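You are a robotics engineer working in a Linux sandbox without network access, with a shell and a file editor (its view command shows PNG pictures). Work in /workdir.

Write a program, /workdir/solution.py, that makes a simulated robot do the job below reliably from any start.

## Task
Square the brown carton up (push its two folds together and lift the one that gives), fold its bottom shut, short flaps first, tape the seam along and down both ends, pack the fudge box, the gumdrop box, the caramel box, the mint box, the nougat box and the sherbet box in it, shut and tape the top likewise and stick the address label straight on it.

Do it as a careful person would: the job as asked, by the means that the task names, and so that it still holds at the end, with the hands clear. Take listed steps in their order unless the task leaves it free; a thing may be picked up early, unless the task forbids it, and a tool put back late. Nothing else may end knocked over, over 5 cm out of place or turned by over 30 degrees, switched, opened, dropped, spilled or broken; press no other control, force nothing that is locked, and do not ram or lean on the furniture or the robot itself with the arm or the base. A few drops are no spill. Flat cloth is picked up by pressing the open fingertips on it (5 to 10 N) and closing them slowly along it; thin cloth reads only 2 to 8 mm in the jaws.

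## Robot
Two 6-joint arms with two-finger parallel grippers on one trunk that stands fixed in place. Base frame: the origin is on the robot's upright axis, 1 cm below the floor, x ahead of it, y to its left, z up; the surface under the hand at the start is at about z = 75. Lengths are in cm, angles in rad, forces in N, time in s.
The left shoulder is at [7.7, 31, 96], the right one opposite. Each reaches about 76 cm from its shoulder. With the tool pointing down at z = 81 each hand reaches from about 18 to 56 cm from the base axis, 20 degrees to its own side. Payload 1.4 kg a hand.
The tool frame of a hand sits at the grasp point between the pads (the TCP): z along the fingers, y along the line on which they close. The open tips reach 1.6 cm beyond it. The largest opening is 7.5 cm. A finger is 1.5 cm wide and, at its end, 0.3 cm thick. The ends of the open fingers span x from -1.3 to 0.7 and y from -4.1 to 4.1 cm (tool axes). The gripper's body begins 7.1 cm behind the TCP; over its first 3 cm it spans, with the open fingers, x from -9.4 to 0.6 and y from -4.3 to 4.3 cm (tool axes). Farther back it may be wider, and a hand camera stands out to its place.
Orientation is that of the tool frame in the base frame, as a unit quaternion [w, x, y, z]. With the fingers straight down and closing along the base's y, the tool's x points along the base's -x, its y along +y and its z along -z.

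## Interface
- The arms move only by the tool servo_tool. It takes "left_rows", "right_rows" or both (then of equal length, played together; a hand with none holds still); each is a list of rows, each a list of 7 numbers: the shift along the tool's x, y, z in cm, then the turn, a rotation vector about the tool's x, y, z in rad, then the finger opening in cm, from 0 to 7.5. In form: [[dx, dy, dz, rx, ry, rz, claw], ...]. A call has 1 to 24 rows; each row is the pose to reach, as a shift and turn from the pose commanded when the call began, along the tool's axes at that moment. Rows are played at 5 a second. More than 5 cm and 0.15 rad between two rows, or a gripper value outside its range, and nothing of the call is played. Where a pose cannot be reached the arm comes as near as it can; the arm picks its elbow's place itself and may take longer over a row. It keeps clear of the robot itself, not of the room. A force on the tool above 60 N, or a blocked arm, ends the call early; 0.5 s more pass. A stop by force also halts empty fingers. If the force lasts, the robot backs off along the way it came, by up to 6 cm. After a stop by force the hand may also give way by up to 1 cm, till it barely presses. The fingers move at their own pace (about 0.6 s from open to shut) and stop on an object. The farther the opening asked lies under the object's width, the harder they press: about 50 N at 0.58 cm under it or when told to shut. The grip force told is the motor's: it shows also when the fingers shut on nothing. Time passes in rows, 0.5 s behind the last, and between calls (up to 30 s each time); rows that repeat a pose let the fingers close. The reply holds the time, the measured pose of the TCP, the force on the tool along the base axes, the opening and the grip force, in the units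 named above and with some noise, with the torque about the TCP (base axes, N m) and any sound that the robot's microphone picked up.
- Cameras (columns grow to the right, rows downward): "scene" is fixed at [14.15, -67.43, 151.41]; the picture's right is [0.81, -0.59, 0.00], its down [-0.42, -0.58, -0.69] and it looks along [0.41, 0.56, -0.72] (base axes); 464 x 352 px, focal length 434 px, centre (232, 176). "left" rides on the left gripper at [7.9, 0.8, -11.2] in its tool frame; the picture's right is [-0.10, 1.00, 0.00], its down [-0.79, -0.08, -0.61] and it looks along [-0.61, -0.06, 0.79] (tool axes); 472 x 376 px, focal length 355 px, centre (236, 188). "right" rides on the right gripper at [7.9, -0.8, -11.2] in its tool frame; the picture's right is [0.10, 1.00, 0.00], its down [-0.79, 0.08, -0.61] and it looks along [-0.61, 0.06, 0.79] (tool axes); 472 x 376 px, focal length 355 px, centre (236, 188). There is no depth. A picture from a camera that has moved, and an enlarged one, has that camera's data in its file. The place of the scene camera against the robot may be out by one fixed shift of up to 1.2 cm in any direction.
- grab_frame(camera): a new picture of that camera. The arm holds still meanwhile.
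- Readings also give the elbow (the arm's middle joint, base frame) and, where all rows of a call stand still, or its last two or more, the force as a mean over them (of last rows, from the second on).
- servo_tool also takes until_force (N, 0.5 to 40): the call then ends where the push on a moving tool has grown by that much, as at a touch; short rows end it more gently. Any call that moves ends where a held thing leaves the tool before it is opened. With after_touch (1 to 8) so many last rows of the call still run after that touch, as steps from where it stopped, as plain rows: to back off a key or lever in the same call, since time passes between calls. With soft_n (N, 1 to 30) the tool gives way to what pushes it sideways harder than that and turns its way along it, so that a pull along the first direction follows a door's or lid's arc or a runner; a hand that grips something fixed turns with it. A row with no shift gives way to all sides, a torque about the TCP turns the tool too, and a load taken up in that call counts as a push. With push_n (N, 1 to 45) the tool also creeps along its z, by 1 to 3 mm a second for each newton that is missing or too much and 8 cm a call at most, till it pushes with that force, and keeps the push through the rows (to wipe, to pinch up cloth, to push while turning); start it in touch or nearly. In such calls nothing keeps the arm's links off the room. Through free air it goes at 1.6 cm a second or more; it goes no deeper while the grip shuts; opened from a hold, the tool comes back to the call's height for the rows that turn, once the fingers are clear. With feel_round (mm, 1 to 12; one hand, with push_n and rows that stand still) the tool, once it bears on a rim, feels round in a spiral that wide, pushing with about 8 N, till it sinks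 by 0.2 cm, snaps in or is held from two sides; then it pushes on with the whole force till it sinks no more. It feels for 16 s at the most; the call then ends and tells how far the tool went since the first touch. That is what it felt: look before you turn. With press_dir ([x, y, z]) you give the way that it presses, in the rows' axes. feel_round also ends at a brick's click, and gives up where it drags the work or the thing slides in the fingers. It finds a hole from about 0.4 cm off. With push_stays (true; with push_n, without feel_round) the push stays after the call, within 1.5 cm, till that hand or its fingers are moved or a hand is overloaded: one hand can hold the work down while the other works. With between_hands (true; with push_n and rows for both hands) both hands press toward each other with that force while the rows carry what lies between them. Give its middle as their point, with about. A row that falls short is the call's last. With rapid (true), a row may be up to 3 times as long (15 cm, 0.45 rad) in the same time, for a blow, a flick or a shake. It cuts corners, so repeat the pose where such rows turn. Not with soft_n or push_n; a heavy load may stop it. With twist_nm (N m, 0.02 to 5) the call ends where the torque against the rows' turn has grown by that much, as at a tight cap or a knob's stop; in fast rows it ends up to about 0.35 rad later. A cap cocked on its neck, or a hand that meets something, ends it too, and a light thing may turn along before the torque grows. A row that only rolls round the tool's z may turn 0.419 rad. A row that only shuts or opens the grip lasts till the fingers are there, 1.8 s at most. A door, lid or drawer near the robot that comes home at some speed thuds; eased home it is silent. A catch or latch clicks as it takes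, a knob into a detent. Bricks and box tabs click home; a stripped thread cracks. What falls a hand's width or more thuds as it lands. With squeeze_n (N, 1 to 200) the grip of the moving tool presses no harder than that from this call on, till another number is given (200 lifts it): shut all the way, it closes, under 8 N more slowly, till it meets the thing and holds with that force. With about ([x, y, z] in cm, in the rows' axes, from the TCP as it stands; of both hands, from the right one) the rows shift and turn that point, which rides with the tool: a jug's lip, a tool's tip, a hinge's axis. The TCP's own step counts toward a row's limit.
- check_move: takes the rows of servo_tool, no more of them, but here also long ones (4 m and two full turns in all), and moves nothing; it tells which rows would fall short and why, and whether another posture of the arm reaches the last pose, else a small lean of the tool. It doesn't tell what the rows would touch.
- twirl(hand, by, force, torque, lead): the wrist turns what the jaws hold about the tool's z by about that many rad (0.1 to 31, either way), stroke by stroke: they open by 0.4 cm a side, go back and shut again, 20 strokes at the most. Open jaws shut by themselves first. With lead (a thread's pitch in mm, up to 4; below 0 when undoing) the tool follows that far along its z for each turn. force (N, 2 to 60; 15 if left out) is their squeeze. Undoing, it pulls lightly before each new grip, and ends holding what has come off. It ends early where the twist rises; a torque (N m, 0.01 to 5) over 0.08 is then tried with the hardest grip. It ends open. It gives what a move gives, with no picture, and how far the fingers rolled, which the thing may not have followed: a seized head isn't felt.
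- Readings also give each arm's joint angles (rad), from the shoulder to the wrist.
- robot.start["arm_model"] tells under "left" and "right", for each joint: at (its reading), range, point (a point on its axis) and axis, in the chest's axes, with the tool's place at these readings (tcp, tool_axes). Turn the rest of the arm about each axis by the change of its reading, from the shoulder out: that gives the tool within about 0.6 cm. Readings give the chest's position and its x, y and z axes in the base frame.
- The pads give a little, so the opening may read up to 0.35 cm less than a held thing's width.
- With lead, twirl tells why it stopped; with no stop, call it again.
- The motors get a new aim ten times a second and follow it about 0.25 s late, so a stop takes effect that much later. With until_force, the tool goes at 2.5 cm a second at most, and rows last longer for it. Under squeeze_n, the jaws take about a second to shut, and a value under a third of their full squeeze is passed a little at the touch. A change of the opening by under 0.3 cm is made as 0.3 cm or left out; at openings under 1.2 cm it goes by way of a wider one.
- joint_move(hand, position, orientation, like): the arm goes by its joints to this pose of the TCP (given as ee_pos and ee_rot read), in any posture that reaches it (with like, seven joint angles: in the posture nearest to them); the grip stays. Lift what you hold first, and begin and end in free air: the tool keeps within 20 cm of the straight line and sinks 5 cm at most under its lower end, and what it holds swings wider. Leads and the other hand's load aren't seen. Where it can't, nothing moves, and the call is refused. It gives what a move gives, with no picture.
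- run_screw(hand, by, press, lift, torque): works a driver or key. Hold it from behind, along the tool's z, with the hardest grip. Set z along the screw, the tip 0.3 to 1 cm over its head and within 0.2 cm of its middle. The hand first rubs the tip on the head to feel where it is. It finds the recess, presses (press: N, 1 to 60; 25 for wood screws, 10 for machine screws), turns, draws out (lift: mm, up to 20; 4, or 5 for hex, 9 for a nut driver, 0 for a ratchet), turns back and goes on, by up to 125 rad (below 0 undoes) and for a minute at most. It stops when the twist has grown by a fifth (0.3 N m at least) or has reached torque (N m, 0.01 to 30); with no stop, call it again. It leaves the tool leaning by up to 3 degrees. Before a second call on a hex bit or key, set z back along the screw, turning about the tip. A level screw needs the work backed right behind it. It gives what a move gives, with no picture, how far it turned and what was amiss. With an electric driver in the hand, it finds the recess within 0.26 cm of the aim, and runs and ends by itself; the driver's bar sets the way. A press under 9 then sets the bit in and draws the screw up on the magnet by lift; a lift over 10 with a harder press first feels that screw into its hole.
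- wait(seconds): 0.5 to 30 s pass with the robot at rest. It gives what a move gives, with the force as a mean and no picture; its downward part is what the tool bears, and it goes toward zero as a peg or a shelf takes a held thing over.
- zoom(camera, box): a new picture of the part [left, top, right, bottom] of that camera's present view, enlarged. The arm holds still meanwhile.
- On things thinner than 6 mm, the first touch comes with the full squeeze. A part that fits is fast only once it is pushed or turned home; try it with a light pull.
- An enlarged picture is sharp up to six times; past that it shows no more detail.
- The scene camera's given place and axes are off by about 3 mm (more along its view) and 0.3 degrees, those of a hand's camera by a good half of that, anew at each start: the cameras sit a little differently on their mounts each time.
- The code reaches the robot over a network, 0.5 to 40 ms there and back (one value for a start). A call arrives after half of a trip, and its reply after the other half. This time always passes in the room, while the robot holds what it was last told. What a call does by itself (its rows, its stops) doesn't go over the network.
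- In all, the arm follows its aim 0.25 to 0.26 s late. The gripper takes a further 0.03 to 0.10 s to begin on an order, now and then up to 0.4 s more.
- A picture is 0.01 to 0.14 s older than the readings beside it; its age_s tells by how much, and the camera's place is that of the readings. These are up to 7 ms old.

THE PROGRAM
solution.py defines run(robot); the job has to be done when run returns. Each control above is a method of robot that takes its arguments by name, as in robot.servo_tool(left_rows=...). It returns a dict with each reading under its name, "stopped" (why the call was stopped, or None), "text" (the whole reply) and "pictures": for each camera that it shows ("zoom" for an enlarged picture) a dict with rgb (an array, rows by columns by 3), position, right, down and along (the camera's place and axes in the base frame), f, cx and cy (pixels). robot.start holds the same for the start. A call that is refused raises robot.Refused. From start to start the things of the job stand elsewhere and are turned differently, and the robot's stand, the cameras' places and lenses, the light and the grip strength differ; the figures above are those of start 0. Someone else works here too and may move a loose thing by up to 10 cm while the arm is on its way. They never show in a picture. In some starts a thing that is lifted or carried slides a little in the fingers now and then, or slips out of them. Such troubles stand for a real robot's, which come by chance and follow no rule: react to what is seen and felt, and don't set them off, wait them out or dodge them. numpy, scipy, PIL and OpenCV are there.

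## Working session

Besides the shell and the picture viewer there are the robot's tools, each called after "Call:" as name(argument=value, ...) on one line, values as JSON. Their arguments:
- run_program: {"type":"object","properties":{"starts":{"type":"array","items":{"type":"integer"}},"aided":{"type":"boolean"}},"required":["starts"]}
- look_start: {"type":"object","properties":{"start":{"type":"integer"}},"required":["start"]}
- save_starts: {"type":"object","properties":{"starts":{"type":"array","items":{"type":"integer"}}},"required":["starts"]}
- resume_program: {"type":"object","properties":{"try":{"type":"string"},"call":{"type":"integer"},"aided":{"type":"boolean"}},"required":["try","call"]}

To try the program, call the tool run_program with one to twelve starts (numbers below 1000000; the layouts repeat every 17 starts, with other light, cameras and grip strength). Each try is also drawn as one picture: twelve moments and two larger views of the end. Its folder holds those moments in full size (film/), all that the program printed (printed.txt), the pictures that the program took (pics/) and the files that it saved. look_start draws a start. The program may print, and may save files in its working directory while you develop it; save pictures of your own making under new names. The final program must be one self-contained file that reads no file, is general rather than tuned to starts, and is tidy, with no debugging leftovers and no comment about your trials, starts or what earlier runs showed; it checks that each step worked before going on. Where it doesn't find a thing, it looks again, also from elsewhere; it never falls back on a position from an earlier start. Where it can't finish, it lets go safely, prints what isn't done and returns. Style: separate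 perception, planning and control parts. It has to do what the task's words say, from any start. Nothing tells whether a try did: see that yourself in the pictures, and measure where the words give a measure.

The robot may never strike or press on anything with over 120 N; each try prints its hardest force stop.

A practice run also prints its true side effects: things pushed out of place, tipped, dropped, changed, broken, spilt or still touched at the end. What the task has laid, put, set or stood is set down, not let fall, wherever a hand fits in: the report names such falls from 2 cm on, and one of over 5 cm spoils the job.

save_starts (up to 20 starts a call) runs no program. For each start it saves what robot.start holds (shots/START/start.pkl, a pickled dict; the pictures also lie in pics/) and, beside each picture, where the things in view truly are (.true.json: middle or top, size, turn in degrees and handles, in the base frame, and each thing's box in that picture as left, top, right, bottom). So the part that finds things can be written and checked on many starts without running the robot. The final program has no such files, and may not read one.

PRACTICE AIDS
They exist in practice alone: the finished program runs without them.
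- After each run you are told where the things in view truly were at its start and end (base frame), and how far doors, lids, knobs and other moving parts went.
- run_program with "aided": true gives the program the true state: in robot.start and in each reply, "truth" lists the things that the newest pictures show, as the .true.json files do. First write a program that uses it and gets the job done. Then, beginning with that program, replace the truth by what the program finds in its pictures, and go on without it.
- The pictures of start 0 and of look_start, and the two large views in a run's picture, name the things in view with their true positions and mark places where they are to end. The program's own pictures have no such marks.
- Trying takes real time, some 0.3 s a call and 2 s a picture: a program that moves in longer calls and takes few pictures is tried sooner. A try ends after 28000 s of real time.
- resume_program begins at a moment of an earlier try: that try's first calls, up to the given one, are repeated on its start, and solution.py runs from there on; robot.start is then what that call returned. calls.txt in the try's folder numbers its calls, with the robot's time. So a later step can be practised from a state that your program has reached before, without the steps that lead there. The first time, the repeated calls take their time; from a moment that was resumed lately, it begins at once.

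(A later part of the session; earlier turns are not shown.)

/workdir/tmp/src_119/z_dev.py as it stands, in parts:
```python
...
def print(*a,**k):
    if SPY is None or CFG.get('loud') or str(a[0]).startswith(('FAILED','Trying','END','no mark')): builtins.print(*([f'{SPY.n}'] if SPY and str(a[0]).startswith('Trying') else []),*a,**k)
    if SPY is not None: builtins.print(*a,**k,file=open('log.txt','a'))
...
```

Call:
run_program(starts=[171,188,104,3,12,1,195,194,120,8], aided=true)

```text
start 171: the program ran to its end; ended at 690 s after 541 calls; force stops 0; side effects: gumdrop box was let fall 5 cm into its place; picture: runs/120_start171/film.png
truly, at the start (base frame, cm): brown carton middle [46.5, -4.1, 74.3], turned -95.0 degrees; fudge box middle [42.2, 34.6, 75.9], turned 44.0 degrees; brown carton inside top [42.1, -3.7, 83.0], turned -95.0 degrees; gumdrop box middle [64.3, 24.8, 75.6], turned 28.0 degrees; caramel box middle [53.7, 21.0, 75.8], turned -161.0 degrees; mint box middle [40.2, 19.8, 75.3], turned 95.0 degrees; nougat box middle [65.6, -2.1, 75.6], turned 171.0 degrees; sherbet box middle [74.4, 9.6, 75.7], turned -69.0 degrees; address label middle [61.4, -41.0, 81.7], turned -95.0 degrees; brown carton front bottom flap middle [37.2, -3.3, 74.3], turned to 0.0 degrees (shut 90.0, open 0.0); brown carton left bottom flap middle [37.8, 0.2, 75.0], turned to 0.0 degrees (shut 90.0, open 0.0); brown carton back bottom flap middle [35.7, -20.2, 75.3], turned to 0.0 degrees (shut 90.0, open 0.0); brown carton left wall middle [46.8, -0.6, 75.0], turned to 2.0 degrees (shut 90.0, open 0.0); brown carton back wall middle [45.0, -21.0, 75.3], turned to 178.0 degrees (shut 90.0, open 0.0); brown carton front top flap middle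 [55.8, -4.9, 74.3], turned to 0.0 degrees (shut 90.0, open 0.0); brown carton left top flap middle [55.8, -1.4, 75.0], turned to 0.0 degrees (shut 90.0, open 0.0)
truly, at the end (base frame, cm): brown carton middle [46.8, -4.5, 74.3], turned -95.0 degrees; fudge box middle [42.9, 34.5, 75.9], turned 44.0 degrees; brown carton inside top [42.3, -4.1, 83.0], turned -95.0 degrees; gumdrop box middle [59.5, 25.3, 75.6], turned 48.0 degrees; caramel box middle [53.4, 20.9, 75.8], turned 165.0 degrees; mint box middle [36.0, 12.5, 75.3], turned 84.0 degrees; nougat box middle [65.6, -2.1, 75.6], turned 171.0 degrees; sherbet box middle [74.4, 9.6, 75.7], turned -69.0 degrees; address label middle [61.4, -41.0, 81.7], turned -95.0 degrees; brown carton left wall middle [47.1, -1.0, 75.0], turned to 2.0 degrees (shut 90.0, open 0.0); brown carton left top flap middle [56.1, -1.8, 75.0], turned to 0.0 degrees (shut 90.0, open 0.0); brown carton left bottom flap middle [38.2, -0.2, 75.0], turned to 0.3 degrees (shut 90.0, open 0.0); brown carton front top flap middle [56.1, -5.4, 74.3], turned to 0.0 degrees (shut 90.0, open 0.0); brown carton front bottom flap middle [37.4, -3.6, 74.3], turned to -0.0 degrees (shut 90.0, open 0.0); brown carton back wall middle [45.2, -21.4, 75.3], turned to 178.0 degrees (shut 90.0, open 0.0); brown carton back top flap middle [54.5, -22.3, 75.3], turned to 0.0 degrees (shut 90.0, open 0.0)
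truly, parts that move: brown carton front bottom flap turns from 90 (shut) to 0 (open) degrees: 0 at the start, 0 to 0 on the way, -0 at the end; brown carton left bottom flap turns from 90 (shut) to 0 (open) degrees: 0 at the start, 0 to 0.3 on the way, 0.3 at the end; brown carton back bottom flap turns from 90 (shut) to 0 (open) degrees: 0 at the start, 0 to 0 on the way, 0 at the end; brown carton left wall turns from 90 (shut) to 0 (open) degrees: 2 at the start, 2 to 2 on the way, 2 at the end; brown carton back wall turns from 90 (shut) to 0 (open) degrees: 178 at the start, 178 to 178 on the way, 178 at the end; brown carton front top flap turns from 90 (shut) to 0 (open) degrees: 0 at the start, 0 to 0 on the way, 0 at the end; brown carton left top flap turns from 90 (shut) to 0 (open) degrees: 0 at the start, 0 to 0 on the way, 0 at the end; brown carton right bottom flap turns from 90 (shut) to 0 (open) degrees: -0 at the start, -0 to -0 on the way, -0 at the end

start 188: the program ran to its end; ended at 680 s after 552 calls; force stops 0; side effects: none; picture: runs/120_start188/film.png
truly, at the start (base frame, cm): fudge box middle [42.2, 34.6, 75.9], turned 44.0 degrees; brown carton inside top [42.1, -3.7, 83.0], turned -95.0 degrees; gumdrop box middle [64.3, 24.8, 75.6], turned 28.0 degrees; caramel box middle [53.7, 21.0, 75.8], turned -161.0 degrees; mint box middle [40.2, 19.8, 75.3], turned 95.0 degrees; nougat box middle [65.6, -2.1, 75.6], turned 171.0 degrees; sherbet box middle [74.4, 9.6, 75.7], turned -69.0 degrees; address label middle [61.4, -41.0, 81.7], turned -95.0 degrees; brown carton back bottom flap middle [35.7, -20.2, 75.3], turned to 0.0 degrees (shut 90.0, open 0.0); brown carton front bottom flap middle [37.2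, -3.3, 74.3], turned to 0.0 degrees (shut 90.0, open 0.0); brown carton right bottom flap middle [35.8, -23.7, 74.6], turned to -0.0 degrees (shut 90.0, open 0.0); brown carton left bottom flap middle [37.8, 0.2, 75.0], turned to 0.0 degrees (shut 90.0, open 0.0); brown carton back wall middle [45.0, -21.0, 75.3], turned to 178.0 degrees (shut 90.0, open 0.0); brown carton right wall middle [44.7, -24.5, 74.6], turned to 2.0 degrees (shut 90.0, open 0.0); brown carton left wall middle [46.8, -0.6, 75.0], turned to 2.0 degrees (shut 90.0, open 0.0); brown carton back top flap middle [54.4, -21.8, 75.3], turned to 0.0 degrees (shut 90.0, open 0.0)
truly, at the end (base frame, cm): fudge box middle [41.8, 34.9, 75.9], turned 64.0 degrees; brown carton inside top [42.1, -3.7, 83.0], turned -95.0 degrees; gumdrop box middle [64.2, 25.8, 75.6], turned 30.0 degrees; caramel box middle [53.2, 20.7, 75.8], turned -149.0 degrees; mint box middle [40.0, 20.4, 75.3], turned 107.0 degrees; nougat box middle [65.6, -2.1, 75.6], turned 171.0 degrees; sherbet box middle [74.4, 9.6, 75.7], turned -69.0 degrees; address label middle [61.4, -41.0, 81.7], turned -95.0 degrees; brown carton left bottom flap middle [37.8, 0.2, 75.0], turned to 0.0 degrees (shut 90.0, open 0.0); brown carton left wall middle [46.8, -0.6, 75.0], turned to 2.0 degrees (shut 90.0, open 0.0); brown carton front bottom flap middle [37.2, -3.3, 74.3], turned to 0.0 degrees (shut 90.0, open 0.0); brown carton left top flap middle [55.8, -1.4, 75.0], turned to 0.0 degrees (shut 90.0, open 0.0); brown carton front top flap middle [55.8, -4.9, 74.3], turned to 0.0 degrees (shut 90.0, open 0.0); brown carton back bottom flap middle [35.7, -20.2, 75.3], turned to 0.0 degrees (shut 90.0, open 0.0); brown carton back wall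 middle [45.0, -21.0, 75.3], turned to 178.0 degrees (shut 90.0, open 0.0); brown carton right bottom flap middle [35.8, -23.7, 74.6], turned to -0.0 degrees (shut 90.0, open 0.0)
truly, parts that move: brown carton back bottom flap turns from 90 (shut) to 0 (open) degrees: 0 at the start, 0 to 0 on the way, 0 at the end; brown carton front bottom flap turns from 90 (shut) to 0 (open) degrees: 0 at the start, 0 to 0 on the way, 0 at the end; brown carton right bottom flap turns from 90 (shut) to 0 (open) degrees: -0 at the start, -0 to -0 on the way, -0 at the end; brown carton left bottom flap turns from 90 (shut) to 0 (open) degrees: 0 at the start, 0 to 0 on the way, 0 at the end; brown carton back wall turns from 90 (shut) to 0 (open) degrees: 178 at the start, 178 to 178 on the way, 178 at the end; brown carton right wall turns from 90 (shut) to 0 (open) degrees: 2 at the start, 2 to 2 on the way, 2 at the end; brown carton left wall turns from 90 (shut) to 0 (open) degrees: 2 at the start, 2 to 2 on the way, 2 at the end; brown carton back top flap turns from 90 (shut) to 0 (open) degrees: 0 at the start, 0 to 0 on the way, 0 at the end

start 104: the program ran to its end; ended at 686 s after 549 calls; force stops 0; side effects: parcel gumdrops broken; parcel caramels broken; picture: runs/120_start104/film.png
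truly, at the start (base frame, cm): brown carton middle [34.9, -5.5, 74.8], turned -104.0 degrees; brown carton inside top [30.6, -4.4, 83.5], turned -104.0 degrees; gumdrop box middle [36.8, 18.5, 76.0], turned 158.0 degrees; caramel box middle [48.8, 10.9, 76.2], turned -96.0 degrees; mint box middle [46.9, 25.0, 75.7], turned -162.0 degrees; nougat box middle [25.4, 38.9, 76.0], turned -77.0 degrees; sherbet box middle [44.4, 35.3, 76.1], turned 137.0 degrees; address label middle [54.3, -30.1, 82.1], turned -94.0 degrees; brown carton left bottom flap middle [27.0, 0.1, 75.5], turned to 0.0 degrees (shut 90.0, open 0.0); brown carton front bottom flap middle [25.8, -3.2, 74.8], turned to 0.0 degrees (shut 90.0, open 0.0); brown carton left wall middle [35.8, -2.1, 75.5], turned to 2.0 degrees (shut 90.0, open 0.0); brown carton back bottom flap middle [21.7, -19.7, 75.8], turned to 0.0 degrees (shut 90.0, open 0.0); brown carton back wall middle [30.8, -21.9, 75.8], turned to 178.0 degrees (shut 90.0, open 0.0); brown carton left top flap middle [44.5, -4.3, 75.5], turned to 0.0 degrees (shut 90.0, open 0.0); brown carton front top flap middle [44.0, -7.8, 74.8], turned to 0.0 degrees (shut 90.0, open 0.0); brown carton back top flap middle [39.9, -24.2, 75.8], turned to 0.0 degrees (shut 90.0, open 0.0)
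truly, at the end (base frame, cm): fudge box middle [19.5, 22.9, 76.3], turned -114.0 degrees; brown carton inside top [30.6, -4.4, 83.5], turned -104.0 degrees; gumdrop box middle [36.4, 18.3, 76.0], turned 174.0 degrees; caramel box middle [49.6, 10.2, 76.2], turned -95.0 degrees; mint box middle [47.1, 25.1, 75.7], turned -157.0 degrees; nougat box middle [25.5, 39.0, 76.0], turned -78.0 degrees; sherbet box middle [44.7, 34.5, 76.1], turned 127.0 degrees; address label middle [54.3, -30.1, 82.1], turned -94.0 degrees; brown carton left wall middle [35.8, -2.1, 75.5], turned to 2.0 degrees (shut 90.0, open 0.0); brown carton left bottom flap middle [27.0, 0.1, 75.5], turned to 0.0 degrees (shut 90.0, open 0.0); brown carton left top flap middle [44.5, -4.3, 75.5], turned to 0.0 degrees (shut 90.0, open 0.0); brown carton front bottom flap middle [25.8, -3.2, 74.8], turned to 0.0 degrees (shut 90.0, open 0.0); brown carton front top flap middle [44.0, -7.8, 74.8], turned to 0.0 degrees (shut 90.0, open 0.0); leaflet middle [74.4, 0.4, 87.9], turned -88.0 degrees
truly, parts that move: brown carton left bottom flap turns from 90 (shut) to 0 (open) degrees: 0 at the start, 0 to 0 on the way, 0 at the end; brown carton front bottom flap turns from 90 (shut) to 0 (open) degrees: 0 at the start, 0 to 0 on the way, 0 at the end; brown carton left wall turns from 90 (shut) to 0 (open) degrees: 2 at the start, 2 to 2 on the way, 2 at the end; brown carton back bottom flap turns from 90 (shut) to 0 (open) degrees: 0 at the start, 0 to 0 on the way, 0 at the end; brown carton back wall turns from 90 (shut) to 0 (open) degrees: 178 at the start, 178 to 178 on the way, 178 at the end; brown carton left top flap turns from 90 (shut) to 0 (open) degrees: 0 at the start, 0 to 0 on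 the way, 0 at the end; brown carton front top flap turns from 90 (shut) to 0 (open) degrees: 0 at the start, 0 to 0 on the way, 0 at the end; brown carton back top flap turns from 90 (shut) to 0 (open) degrees: 0 at the start, 0 to 0 on the way, 0 at the end

start 3: the program ran to its end; ended at 585 s after 457 calls; force stops 0; side effects: parcel fudge broken; picture: runs/120_start3/film.png
truly, at the start (base frame, cm): brown carton middle [49.7, 18.0, 75.0], turned -86.0 degrees; fudge box middle [40.7, 34.8, 76.5], turned 86.0 degrees; brown carton inside top [45.2, 17.6, 83.7], turned -86.0 degrees; gumdrop box middle [27.9, 14.9, 76.2], turned -171.0 degrees; caramel box middle [46.1, 46.8, 76.4], turned -153.0 degrees; mint box middle [56.2, 37.7, 75.9], turned 46.0 degrees; nougat box middle [30.0, 36.3, 76.2], turned -84.0 degrees; sherbet box middle [57.1, 48.2, 76.3], turned -173.0 degrees; address label middle [69.7, -22.1, 82.3], turned -104.0 degrees; brown carton back bottom flap middle [41.6, 0.3, 76.0], turned to 0.0 degrees (shut 90.0, open 0.0); brown carton right bottom flap middle [42.2, -3.1, 75.3], turned to -0.0 degrees (shut 90.0, open 0.0); brown carton front bottom flap middle [40.3, 17.3, 75.0], turned to 0.0 degrees (shut 90.0, open 0.0); brown carton left bottom flap middle [40.4, 20.8, 75.7], turned to 0.0 degrees (shut 90.0, open 0.0); brown carton back wall middle [50.9, 1.0, 76.0], turned to 178.0 degrees (shut 90.0, open 0.0); brown carton left wall middle [49.4, 21.5, 75.7], turned to 2.0 degrees (shut 90.0, open 0.0); brown carton back top flap middle [60.3, 1.7, 76.0], turned to 0.0 degrees (shut 90.0, open 0.0)
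truly, at the end (base frame, cm): brown carton middle [49.7, 18.0, 75.0], turned -86.0 degrees; fudge box middle [40.6, 34.4, 76.5], turned 84.0 degrees; brown carton inside top [45.2, 17.6, 83.7], turned -86.0 degrees; gumdrop box middle [27.6, 14.7, 76.2], turned -171.0 degrees; caramel box middle [45.9, 46.2, 76.4], turned -146.0 degrees; mint box middle [55.9, 38.0, 75.9], turned 46.0 degrees; nougat box middle [29.9, 36.5, 76.2], turned -82.0 degrees; sherbet box middle [55.9, 48.1, 76.3], turned -179.0 degrees; brown carton left top flap middle [58.4, 22.1, 75.7], turned to 0.0 degrees (shut 90.0, open 0.0); brown carton left wall middle [49.4, 21.5, 75.7], turned to 2.0 degrees (shut 90.0, open 0.0); brown carton front top flap middle [59.0, 18.7, 75.0], turned to 0.0 degrees (shut 90.0, open 0.0); brown carton left bottom flap middle [40.4, 20.8, 75.7], turned to 0.0 degrees (shut 90.0, open 0.0); brown carton front bottom flap middle [40.3, 17.3, 75.0], turned to 0.0 degrees (shut 90.0, open 0.0); leaflet middle [79.2, 10.6, 88.1], turned -85.0 degrees
truly, parts that move: brown carton back bottom flap turns from 90 (shut) to 0 (open) degrees: 0 at the start, 0 to 0 on the way, 0 at the end; brown carton right bottom flap turns from 90 (shut) to 0 (open) degrees: -0 at the start, -0 to -0 on the way, -0 at the end; brown carton front bottom flap turns from 90 (shut) to 0 (open) degrees: 0 at the start, 0 to 0 on the way, 0 at the end; brown carton left bottom flap turns from 90 (shut) to 0 (open) degrees: 0 at the start, 0 to 0 on the way, 0 at the end; brown carton back wall turns from 90 (shut) to 0 (open) degrees: 178 at the start, 178 to 178 on the way, 178 at the end; brown carton left wall turns from 90 (shut) to 0 (open) degrees: 2 at the start, 2 to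 2 on the way, 2 at the end; brown carton back top flap turns from 90 (shut) to 0 (open) degrees: 0 at the start, 0 to 0 on the way, 0 at the end; brown carton left top flap turns from 90 (shut) to 0 (open) degrees: 0 at the start, 0 to 0 on the way, 0 at the end

start 12: the program ran to its end; ended at 745 s after 544 calls; force stops 0; side effects: none; picture: runs/120_start12/film.png
truly, at the start (base frame, cm): brown carton middle [34.1, -14.7, 74.4], turned -96.0 degrees; fudge box middle [34.0, 10.4, 75.9], turned 105.0 degrees; brown carton inside top [29.7, -14.2, 83.1], turned -96.0 degrees; gumdrop box middle [49.0, 21.6, 75.6], turned -122.0 degrees; caramel box middle [59.3, -8.4, 75.8], turned -159.0 degrees; mint box middle [60.1, 9.9, 75.3], turned -52.0 degrees; nougat box middle [27.5, 20.9, 75.6], turned 156.0 degrees; sherbet box middle [51.2, 4.9, 75.7], turned 179.0 degrees; address label middle [48.0, -51.9, 81.7], turned -96.0 degrees; brown carton left wall middle [34.5, -11.2, 75.1], turned to 2.0 degrees (shut 90.0, open 0.0); brown carton back wall middle [32.2, -31.5, 75.4], turned to 178.0 degrees (shut 90.0, open 0.0); brown carton front top flap middle [43.5, -15.7, 74.4], turned to 0.0 degrees (shut 90.0, open 0.0); brown carton front bottom flap middle [24.8, -13.6, 74.4], turned to 0.0 degrees (shut 90.0, open 0.0); brown carton left top flap middle [43.5, -12.2, 75.1], turned to 0.0 degrees (shut 90.0, open 0.0); brown carton left bottom flap middle [25.6, -10.2, 75.1], turned to 0.0 degrees (shut 90.0, open 0.0); brown carton back top flap middle [41.5, -32.6, 75.4], turned to 0.0 degrees (shut 90.0, open 0.0)
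truly, at the end (base frame, cm): brown carton middle [34.1, -14.7, 74.4], turned -96.0 degrees; fudge box middle [34.0, 10.5, 75.9], turned 92.0 degrees; brown carton inside top [29.7, -14.2, 83.1], turned -96.0 degrees; gumdrop box middle [49.9, 22.1, 75.6], turned -122.0 degrees; caramel box middle [59.4, -7.9, 75.8], turned -162.0 degrees; mint box middle [60.9, 9.1, 75.3], turned -66.0 degrees; nougat box middle [27.7, 21.1, 75.6], turned 140.0 degrees; sherbet box middle [51.5, 4.9, 75.7], turned 170.0 degrees; address label middle [48.0, -51.9, 81.7], turned -96.0 degrees; brown carton left top flap middle [43.5, -12.2, 75.1], turned to 0.0 degrees (shut 90.0, open 0.0); brown carton front top flap middle [43.5, -15.7, 74.4], turned to 0.0 degrees (shut 90.0, open 0.0); brown carton left wall middle [34.5, -11.2, 75.1], turned to 2.0 degrees (shut 90.0, open 0.0); brown carton left bottom flap middle [25.6, -10.2, 75.1], turned to 0.0 degrees (shut 90.0, open 0.0); brown carton front bottom flap middle [24.8, -13.6, 74.4], turned to 0.0 degrees (shut 90.0, open 0.0); leaflet middle [76.4, -17.9, 87.5], turned -96.0 degrees; brown carton back top flap middle [41.5, -32.6, 75.4], turned to 0.0 degrees (shut 90.0, open 0.0)
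truly, parts that move: brown carton left wall turns from 90 (shut) to 0 (open) degrees: 2 at the start, 2 to 2 on the way, 2 at the end; brown carton back wall turns from 90 (shut) to 0 (open) degrees: 178 at the start, 178 to 178 on the way, 178 at the end; brown carton front top flap turns from 90 (shut) to 0 (open) degrees: 0 at the start, 0 to 0 on the way, 0 at the end; brown carton front bottom flap turns from 90 (shut) to 0 (open) degrees: 0 at the start, 0 to 0 on the way, 0 at the end; brown carton left top flap turns from 90 (shut) to 0 (open) degrees: 0 at the start, 0 to 0 on the way, 0 at the end; brown carton left bottom flap turns from 90 (shut) to 0 (open) degrees: 0 at the start, 0 to 0 on the way, 0 at the end; brown carton back top flap turns from 90 (shut) to 0 (open) degrees: 0 at the start, 0 to 0 on the way, 0 at the end; brown carton back bottom flap turns from 90 (shut) to 0 (open) degrees: 0 at the start, 0 to 0 on the way, 0 at the end

start 1: the program ran to its end; ended at 684 s after 536 calls; force stops 0; side effects: none; picture: runs/120_start1/film.png
truly, at the start (base frame, cm): brown carton middle [46.5, -4.1, 74.3], turned -95.0 degrees; fudge box middle [42.2, 34.6, 75.9], turned 44.0 degrees; brown carton inside top [42.1, -3.7, 83.0], turned -95.0 degrees; gumdrop box middle [64.3, 24.8, 75.6], turned 28.0 degrees; caramel box middle [53.7, 21.0, 75.8], turned -161.0 degrees; mint box middle [40.2, 19.8, 75.3], turned 95.0 degrees; nougat box middle [65.6, -2.1, 75.6], turned 171.0 degrees; sherbet box middle [74.4, 9.6, 75.7], turned -69.0 degrees; address label middle [61.4, -41.0, 81.7], turned -95.0 degrees; brown carton left bottom flap middle [37.8, 0.2, 75.0], turned to 0.0 degrees (shut 90.0, open 0.0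); brown carton front bottom flap middle [37.2, -3.3, 74.3], turned to 0.0 degrees (shut 90.0, open 0.0); brown carton left wall middle [46.8, -0.6, 75.0], turned to 2.0 degrees (shut 90.0, open 0.0); red tape gun middle [44.2, -52.7, 77.0], turned 5.0 degrees; brown carton left top flap middle [55.8, -1.4, 75.0], turned to 0.0 degrees (shut 90.0, open 0.0); brown carton right bottom flap middle [35.8, -23.7, 74.6], turned to -0.0 degrees (shut 90.0, open 0.0); brown carton back bottom flap middle [35.7, -20.2, 75.3], turned to 0.0 degrees (shut 90.0, open 0.0)
truly, at the end (base frame, cm): brown carton middle [46.5, -4.1, 74.3], turned -95.0 degrees; fudge box middle [41.7, 34.8, 75.9], turned 55.0 degrees; brown carton inside top [42.1, -3.7, 83.0], turned -95.0 degrees; gumdrop box middle [64.5, 25.7, 75.6], turned 35.0 degrees; caramel box middle [53.8, 21.4, 75.8], turned 175.0 degrees; mint box middle [40.1, 19.8, 75.3], turned 88.0 degrees; nougat box middle [65.6, -2.1, 75.6], turned 171.0 degrees; sherbet box middle [74.4, 9.6, 75.7], turned -69.0 degrees; address label middle [61.4, -41.0, 81.7], turned -95.0 degrees; brown carton left top flap middle [55.8, -1.4, 75.0], turned to 0.0 degrees (shut 90.0, open 0.0); brown carton left wall middle [46.8, -0.6, 75.0], turned to 2.0 degrees (shut 90.0, open 0.0); brown carton front top flap middle [55.8, -4.9, 74.3], turned to 0.0 degrees (shut 90.0, open 0.0); brown carton left bottom flap middle [37.8, 0.2, 75.0], turned to 0.0 degrees (shut 90.0, open 0.0); brown carton front bottom flap middle [37.2, -3.3, 74.3], turned to 0.0 degrees (shut 90.0, open 0.0); leaflet middle [88.8, -6.2, 87.4], turned -95.0 degrees; brown carton back top flap middle [54.4, -21.8, 75.3], turned to 0.0 degrees (shut 90.0, open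 0.0)
truly, parts that move: brown carton left bottom flap turns from 90 (shut) to 0 (open) degrees: 0 at the start, 0 to 0 on the way, 0 at the end; brown carton front bottom flap turns from 90 (shut) to 0 (open) degrees: 0 at the start, 0 to 0 on the way, 0 at the end; brown carton left wall turns from 90 (shut) to 0 (open) degrees: 2 at the start, 2 to 2 on the way, 2 at the end; brown carton left top flap turns from 90 (shut) to 0 (open) degrees: 0 at the start, 0 to 0 on the way, 0 at the end; brown carton right bottom flap turns from 90 (shut) to 0 (open) degrees: -0 at the start, -0 to -0 on the way, -0 at the end; brown carton back bottom flap turns from 90 (shut) to 0 (open) degrees: 0 at the start, 0 to 0 on the way, 0 at the end; brown carton right wall turns from 90 (shut) to 0 (open) degrees: 2 at the start, 2 to 2 on the way, 2 at the end; brown carton back wall turns from 90 (shut) to 0 (open) degrees: 178 at the start, 178 to 178 on the way, 178 at the end

start 195: the program ran to its end; ended at 707 s after 559 calls; force stops 0; side effects: none; picture: runs/120_start195/film.png
truly, at the start (base frame, cm): brown carton inside top [33.3, -17.4, 83.7], turned -105.0 degrees; gumdrop box middle [29.7, 22.9, 76.4], turned -74.0 degrees; caramel box middle [46.5, 6.9, 76.6], turned 166.0 degrees; mint box middle [59.2, -0.8, 76.0], turned 99.0 degrees; nougat box middle [60.5, -10.2, 76.4], turned -6.0 degrees; sherbet box middle [32.9, 12.5, 76.5], turned 89.0 degrees; address label middle [58.2, -50.6, 82.4], turned -132.0 degrees; brown carton back wall middle [33.1, -34.9, 76.0], turned to 178.0 degrees (shut 90.0, open 0.0); brown carton back top flap middle [42.2, -37.4, 76.0], turned to 0.0 degrees (shut 90.0, open 0.0); brown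 carton back bottom flap middle [24.1, -32.5, 76.0], turned to 0.0 degrees (shut 90.0, open 0.0); brown carton left wall middle [38.5, -15.1, 75.7], turned to 2.0 degrees (shut 90.0, open 0.0); brown carton front top flap middle [46.6, -21.0, 75.0], turned to 0.0 degrees (shut 90.0, open 0.0); brown carton front bottom flap middle [28.5, -16.1, 75.0], turned to 0.0 degrees (shut 90.0, open 0.0); brown carton left top flap middle [47.2, -17.5, 75.7], turned to 0.0 degrees (shut 90.0, open 0.0); brown carton left bottom flap middle [29.8, -12.8, 75.7], turned to 0.0 degrees (shut 90.0, open 0.0); red tape gun middle [29.4, -57.2, 77.7], turned 7.0 degrees
truly, at the end (base frame, cm): brown carton middle [37.6, -18.5, 75.0], turned -105.0 degrees; fudge box middle [23.2, 3.2, 76.7], turned 144.0 degrees; brown carton inside top [33.3, -17.4, 83.7], turned -105.0 degrees; gumdrop box middle [28.9, 17.0, 79.1], turned -147.0 degrees; caramel box middle [45.5, 0.8, 76.6], turned 166.0 degrees; mint box middle [59.1, -1.5, 76.0], turned 88.0 degrees; nougat box middle [60.4, -9.4, 76.4], turned 18.0 degrees; sherbet box middle [32.8, 10.2, 76.5], turned 99.0 degrees; address label middle [58.2, -50.6, 82.4], turned -132.0 degrees; leaflet middle [75.4, -17.9, 88.1], turned -95.0 degrees; brown carton left top flap middle [47.2, -17.5, 75.7], turned to 0.0 degrees (shut 90.0, open 0.0); brown carton front top flap middle [46.6, -21.0, 75.0], turned to 0.0 degrees (shut 90.0, open 0.0); brown carton left wall middle [38.5, -15.1, 75.7], turned to 2.0 degrees (shut 90.0, open 0.0); brown carton left bottom flap middle [29.8, -12.8, 75.7], turned to 0.0 degrees (shut 90.0, open 0.0); brown carton front bottom flap middle [28.5, -16.1, 75.0], turned to 0.0 degrees (shut 90.0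, open 0.0); brown carton back top flap middle [42.2, -37.4, 76.0], turned to 0.0 degrees (shut 90.0, open 0.0)
truly, parts that move: brown carton back wall turns from 90 (shut) to 0 (open) degrees: 178 at the start, 178 to 178 on the way, 178 at the end; brown carton back top flap turns from 90 (shut) to 0 (open) degrees: 0 at the start, 0 to 0 on the way, 0 at the end; brown carton back bottom flap turns from 90 (shut) to 0 (open) degrees: 0 at the start, 0 to 0 on the way, 0 at the end; brown carton left wall turns from 90 (shut) to 0 (open) degrees: 2 at the start, 2 to 2 on the way, 2 at the end; brown carton front top flap turns from 90 (shut) to 0 (open) degrees: 0 at the start, 0 to 0 on the way, 0 at the end; brown carton front bottom flap turns from 90 (shut) to 0 (open) degrees: 0 at the start, 0 to 0 on the way, 0 at the end; brown carton left top flap turns from 90 (shut) to 0 (open) degrees: 0 at the start, 0 to 0 on the way, 0 at the end; brown carton left bottom flap turns from 90 (shut) to 0 (open) degrees: 0 at the start, 0 to 0 on the way, 0 at the end

start 194: the program ran to its end; ended at 714 s after 537 calls; force stops 0; side effects: gumdrop box was let fall 3 cm into its place; picture: runs/120_start194/film.png
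truly, at the start (base frame, cm): brown carton middle [28.9, -15.3, 74.8], turned -89.0 degrees; fudge box middle [22.8, 5.4, 76.4], turned -159.0 degrees; brown carton inside top [24.5, -15.4, 83.5], turned -89.0 degrees; gumdrop box middle [23.9, 26.9, 76.1], turned 160.0 degrees; caramel box middle [33.2, 12.0, 76.3], turned 81.0 degrees; mint box middle [51.0, -12.5, 75.8], turned 180.0 degrees; nougat box middle [58.4, 13.0, 76.1], turned 2.0 degrees; sherbet box middle [39.7, 26.7, 76.2], turned 22.0 degrees; address label middle [49.4, -45.4, 82.2], turned -94.0 degrees; brown carton front top flap middle [38.3, -15.2, 74.8], turned to 0.0 degrees (shut 90.0, open 0.0); brown carton left top flap middle [37.9, -11.7, 75.5], turned to 0.0 degrees (shut 90.0, open 0.0); brown carton left wall middle [28.9, -11.8, 75.5], turned to 2.0 degrees (shut 90.0, open 0.0); brown carton back top flap middle [38.6, -32.2, 75.8], turned to 0.0 degrees (shut 90.0, open 0.0); brown carton back wall middle [29.2, -32.3, 75.8], turned to 178.0 degrees (shut 90.0, open 0.0); brown carton left bottom flap middle [19.9, -12.0, 75.5], turned to 0.0 degrees (shut 90.0, open 0.0); brown carton back bottom flap middle [19.8, -32.5, 75.8], turned to 0.0 degrees (shut 90.0, open 0.0)
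truly, at the end (base frame, cm): brown carton middle [28.9, -15.3, 74.8], turned -89.0 degrees; fudge box middle [22.9, 5.2, 76.4], turned -150.0 degrees; brown carton inside top [24.5, -15.4, 83.5], turned -89.0 degrees; gumdrop box middle [20.6, 27.4, 76.1], turned 156.0 degrees; caramel box middle [33.2, 12.4, 76.3], turned 105.0 degrees; mint box middle [51.4, -12.4, 75.8], turned -175.0 degrees; nougat box middle [58.7, 13.3, 76.1], turned 5.0 degrees; sherbet box middle [39.3, 26.5, 76.2], turned 35.0 degrees; address label middle [49.4, -45.4, 82.2], turned -94.0 degrees; brown carton left top flap middle [37.9, -11.7, 75.5], turned to 0.0 degrees (shut 90.0, open 0.0); brown carton left wall middle [28.9, -11.8, 75.5], turned to 2.0 degrees (shut 90.0, open 0.0); brown carton back bottom flap middle [19.8, -32.5, 75.8], turned to 0.0 degrees (shut 90.0, open 0.0); brown carton front top flap middle [38.3, -15.2, 74.8], turned to 0.0 degrees (shut 90.0, open 0.0)
truly, parts that move: brown carton front top flap turns from 90 (shut) to 0 (open) degrees: 0 at the start, 0 to 0 on the way, 0 at the end; brown carton left top flap turns from 90 (shut) to 0 (open) degrees: 0 at the start, 0 to 0 on the way, 0 at the end; brown carton left wall turns from 90 (shut) to 0 (open) degrees: 2 at the start, 2 to 2 on the way, 2 at the end; brown carton back top flap turns from 90 (shut) to 0 (open) degrees: 0 at the start, 0 to 0 on the way, 0 at the end; brown carton back wall turns from 90 (shut) to 0 (open) degrees: 178 at the start, 178 to 178 on the way, 178 at the end; brown carton left bottom flap turns from 90 (shut) to 0 (open) degrees: 0 at the start, 0 to 0 on the way, 0 at the end; brown carton back bottom flap turns from 90 (shut) to 0 (open) degrees: 0 at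 the start, 0 to 0 on the way, 0 at the end; brown carton front bottom flap turns from 90 (shut) to 0 (open) degrees: 0 at the start, 0 to 0 on the way, 0 at the end

start 120: the program ran to its end; ended at 605 s after 501 calls; force stops 0; side effects: mint box was let fall 5 cm into its place; picture: runs/120_start120/film.png
truly, at the start (base frame, cm): brown carton middle [46.5, -4.1, 74.3], turned -95.0 degrees; fudge box middle [42.2, 34.6, 75.9], turned 44.0 degrees; brown carton inside top [42.1, -3.7, 83.0], turned -95.0 degrees; gumdrop box middle [64.3, 24.8, 75.6], turned 28.0 degrees; caramel box middle [53.7, 21.0, 75.8], turned -161.0 degrees; mint box middle [40.2, 19.8, 75.3], turned 95.0 degrees; nougat box middle [65.6, -2.1, 75.6], turned 171.0 degrees; sherbet box middle [74.4, 9.6, 75.7], turned -69.0 degrees; address label middle [61.4, -41.0, 81.7], turned -95.0 degrees; brown carton back bottom flap middle [35.7, -20.2, 75.3], turned to 0.0 degrees (shut 90.0, open 0.0); brown carton back wall middle [45.0, -21.0, 75.3], turned to 178.0 degrees (shut 90.0, open 0.0); brown carton front bottom flap middle [37.2, -3.3, 74.3], turned to 0.0 degrees (shut 90.0, open 0.0); brown carton left bottom flap middle [37.8, 0.2, 75.0], turned to 0.0 degrees (shut 90.0, open 0.0); brown carton back top flap middle [54.4, -21.8, 75.3], turned to 0.0 degrees (shut 90.0, open 0.0); brown carton left wall middle [46.8, -0.6, 75.0], turned to 2.0 degrees (shut 90.0, open 0.0); brown carton front top flap middle [55.8, -4.9, 74.3], turned to 0.0 degrees (shut 90.0, open 0.0)
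truly, at the end (base frame, cm): brown carton middle [46.5, -4.1, 74.3], turned -95.0 degrees; fudge box middle [41.4, 34.2, 75.9], turned 25.0 degrees; brown carton inside top [42.1, -3.7, 83.0], turned -95.0 degrees; gumdrop box middle [61.8, 18.9, 75.6], turned 38.0 degrees; caramel box middle [52.7, 21.0, 75.8], turned -160.0 degrees; mint box middle [39.7, 19.3, 75.3], turned 72.0 degrees; nougat box middle [65.6, -2.1, 75.6], turned 171.0 degrees; sherbet box middle [74.4, 9.6, 75.7], turned -69.0 degrees; address label middle [61.4, -41.0, 81.7], turned -95.0 degrees; brown carton left bottom flap middle [37.8, 0.2, 75.0], turned to 0.0 degrees (shut 90.0, open 0.0); brown carton left wall middle [46.8, -0.6, 75.0], turned to 2.0 degrees (shut 90.0, open 0.0); brown carton front bottom flap middle [37.2, -3.3, 74.3], turned to 0.0 degrees (shut 90.0, open 0.0); brown carton left top flap middle [55.8, -1.4, 75.0], turned to 0.0 degrees (shut 90.0, open 0.0); brown carton front top flap middle [55.8, -4.9, 74.3], turned to 0.0 degrees (shut 90.0, open 0.0); brown carton back bottom flap middle [35.7, -20.2, 75.3], turned to 0.0 degrees (shut 90.0, open 0.0); brown carton back wall middle [45.0, -21.0, 75.3], turned to 178.0 degrees (shut 90.0, open 0.0)
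truly, parts that move: brown carton back bottom flap turns from 90 (shut) to 0 (open) degrees: 0 at the start, 0 to 0 on the way, 0 at the end; brown carton back wall turns from 90 (shut) to 0 (open) degrees: 178 at the start, 178 to 178 on the way, 178 at the end; brown carton front bottom flap turns from 90 (shut) to 0 (open) degrees: 0 at the start, 0 to 0 on the way, 0 at the end; brown carton left bottom flap turns from 90 (shut) to 0 (open) degrees: 0 at the start, 0 to 0 on the way, 0 at the end; brown carton back top flap turns from 90 (shut) to 0 (open) degrees: 0 at the start, 0 to 0 on the way, 0 at the end; brown carton left wall turns from 90 (shut) to 0 (open) degrees: 2 at the start, 2 to 2 on the way, 2 at the end; brown carton front top flap turns from 90 (shut) to 0 (open) degrees: 0 at the start, 0 to 0 on the way, 0 at the end; brown carton left top flap turns from 90 (shut) to 0 (open) degrees: 0 at the start, 0 to 0 on the way, 0 at the end

start 8: the program ran to its end; ended at 712 s after 544 calls; force stops 0; side effects: none; picture: runs/120_start8/film.png
truly, at the start (base frame, cm): brown carton middle [37.6, -18.5, 75.0], turned -105.0 degrees; fudge box middle [23.4, 3.3, 76.7], turned 134.0 degrees; brown carton inside top [33.3, -17.4, 83.7], turned -105.0 degrees; gumdrop box middle [29.7, 22.9, 76.4], turned -74.0 degrees; caramel box middle [46.5, 6.9, 76.6], turned 166.0 degrees; mint box middle [59.2, -0.8, 76.0], turned 99.0 degrees; nougat box middle [60.5, -10.2, 76.4], turned -6.0 degrees; sherbet box middle [32.9, 12.5, 76.5], turned 89.0 degrees; address label middle [58.2, -50.6, 82.4], turned -132.0 degrees; brown carton back bottom flap middle [24.1, -32.5, 76.0], turned to 0.0 degrees (shut 90.0, open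 0.0); brown carton back wall middle [33.1, -34.9, 76.0], turned to 178.0 degrees (shut 90.0, open 0.0); brown carton front bottom flap middle [28.5, -16.1, 75.0], turned to 0.0 degrees (shut 90.0, open 0.0); brown carton left bottom flap middle [29.8, -12.8, 75.7], turned to 0.0 degrees (shut 90.0, open 0.0); brown carton left wall middle [38.5, -15.1, 75.7], turned to 2.0 degrees (shut 90.0, open 0.0); brown carton right bottom flap middle [23.5, -36.0, 75.3], turned to -0.0 degrees (shut 90.0, open 0.0); brown carton right wall middle [32.2, -38.3, 75.3], turned to 2.0 degrees (shut 90.0, open 0.0)
truly, at the end (base frame, cm): fudge box middle [23.7, 3.8, 76.7], turned 143.0 degrees; brown carton inside top [33.3, -17.4, 83.7], turned -105.0 degrees; gumdrop box middle [29.8, 22.7, 76.4], turned -61.0 degrees; caramel box middle [46.1, 7.4, 76.6], turned 166.0 degrees; mint box middle [58.6, -1.2, 76.0], turned 100.0 degrees; nougat box middle [60.6, -10.3, 76.4], turned 10.0 degrees; sherbet box middle [33.0, 12.2, 76.5], turned 77.0 degrees; address label middle [58.2, -50.6, 82.4], turned -132.0 degrees; brown carton left top flap middle [47.2, -17.5, 75.7], turned to 0.0 degrees (shut 90.0, open 0.0); leaflet middle [75.4, -17.9, 88.1], turned -95.0 degrees; brown carton front top flap middle [46.6, -21.0, 75.0], turned to 0.0 degrees (shut 90.0, open 0.0); brown carton left wall middle [38.5, -15.1, 75.7], turned to 2.0 degrees (shut 90.0, open 0.0); brown carton left bottom flap middle [29.8, -12.8, 75.7], turned to 0.0 degrees (shut 90.0, open 0.0); brown carton front bottom flap middle [28.5, -16.1, 75.0], turned to 0.0 degrees (shut 90.0, open 0.0); brown carton back top flap middle [42.2, -37.4, 76.0], turned to 0.0 degrees (shut 90.0, open 0.0); brown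 carton back wall middle [33.1, -34.9, 76.0], turned to 178.0 degrees (shut 90.0, open 0.0)
truly, parts that move: brown carton back bottom flap turns from 90 (shut) to 0 (open) degrees: 0 at the start, 0 to 0 on the way, 0 at the end; brown carton back wall turns from 90 (shut) to 0 (open) degrees: 178 at the start, 178 to 178 on the way, 178 at the end; brown carton front bottom flap turns from 90 (shut) to 0 (open) degrees: 0 at the start, 0 to 0 on the way, 0 at the end; brown carton left bottom flap turns from 90 (shut) to 0 (open) degrees: 0 at the start, 0 to 0 on the way, 0 at the end; brown carton left wall turns from 90 (shut) to 0 (open) degrees: 2 at the start, 2 to 2 on the way, 2 at the end; brown carton right bottom flap turns from 90 (shut) to 0 (open) degrees: -0 at the start, -0 to -0 on the way, -0 at the end; brown carton right wall turns from 90 (shut) to 0 (open) degrees: 2 at the start, 2 to 2 on the way, 2 at the end; brown carton left top flap turns from 90 (shut) to 0 (open) degrees: 0 at the start, 0 to 0 on the way, 0 at the end
```

```bash
cd /workdir && cat > tmp/g3.py <<'E'
import glob,re,sys,numpy as np
run=sys.argv[1]; n=0; fin=[]
for r in sorted(glob.glob(f'runs/{run}_*/log.txt')):
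    for l in open(r):
        if 'crack' in l: print(r[14:-8],l.strip())
        if l.startswith('GRIP'):
            n+=1; q=[tuple(map(float,m)) for m in re.findall(r'([-\d.]+)>([\d.]+)/([-\d.]+)',l)]; head=l[5:l.index('>')-4]
            if max(x[2] for x in q)>8.5 or ' ok ' not in l:
                t=[x for i,x in enumerate(q) if x[2]>0.8 or x[0]==0 or (i+1<len(q) and q[i+1][2]>5)]
                print(r[14:-8],head.replace('the commanded pose is now the measured one','')[:60],' '.join((f'{a:.2f}>' if a else 'S')+f'{b:.2f}/{f:.1f}' for a,b,f in t[-15:]))
print(n)
E
python tmp/g3.py 120 | cut -c1-330
```

```text
1 488 gumdrop 0 5.23  held thing left the tool; )  5.22>5.17/2.3 5.20>5.17/4.1 5.33>5.32/0.0 5.12>5.13/6.4 5.12>5.13/6.6
104 112 fudge 10 4.97  held thing left the tool; )  5.58>5.52/1.5 5.51>5.47/2.6 5.60>5.57/0.1 5.37>5.38/6.5 5.17>5.14/2.4 5.28>5.24/1.3 5.04>5.03/5.6 5.04>5.03/5.8
104 152 gumdrop 0 4.85 ok  4.88>4.82/2.0 4.81>4.79/4.1 4.79>4.78/4.2 4.91>4.87/0.1 4.67>4.72/9.5 4.67>4.72/8.7 S4.70/4.3 S4.70/4.8 S4.70/4.4 S4.70/4.7 S4.70/4.6
104 334 fudge 17 4.98  held thing left the tool; )  5.81>5.76/2.4 5.75>5.72/3.5 5.71>5.70/4.1 5.71>5.70/4.8
104 [391] heard: crack
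104 397 gumdrop 17 4.82 ok  5.22>5.20/0.1 5.00>4.99/5.6 5.00>4.94/2.2 5.00>4.94/2.1 4.93>4.90/3.0 4.88>4.86/4.2 4.85>4.84/4.1 4.97>4.94/0.1 4.74>4.79/8.5 4.74>4.79/8.3 S4.40/15.6 S4.26/5.8 S4.26/5.4 S4.26/5.8 S4.30/6.1
104 [428] heard: crack
104 434 caramel 0 4.82 ok  4.88>4.81/2.5 4.81>4.79/4.3 4.79>4.78/5.0 4.92>4.88/0.5 4.67>4.73/8.6 4.67>4.73/9.4 S4.31/17.2 S4.24/6.8 S4.24/7.0 S4.24/6.9 S4.25/6.3
12 261 nougat 0 4.49  held thing left the tool; )  5.29>5.25/1.1 5.04>5.00/1.3 5.17>5.22/1.8 5.01>4.96/1.9 5.07>5.03/0.9 4.83>4.77/1.1 4.60>4.51/1.1 4.38>4.37/2.9 4.30>4.33/4.5 4.30>4.33/5.4
12 305 sherbet -10 4.87  held thing left the tool; )  5.04>5.00/2.5 5.01>4.96/3.2 4.93>4.92/4.3 5.07>5.03/0.1 4.83>4.88/7.7 4.83>4.88/7.5 S4.70/5.1 S4.74/6.2
12 348 fudge -17 5.18  held thing left the tool; )  5.75>5.70/1.0 5.46>5.40/1.3 5.38>5.33/2.5 5.47>5.44/0.4 5.24>5.25/5.5 5.24>5.25/5.7
Traceback (most recent call last):
  File "/workdir/tmp/g3.py", line 7, in <module>
    n+=1; q=[tuple(map(float,m)) for m in re.findall(r'([-\d.]+)>([\d.]+)/([-\d.]+)',l)]; head=l[5:l.index('>')-4]
                                                                                                   ~~~~~~~^^^^^
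ValueError: substring not found
```

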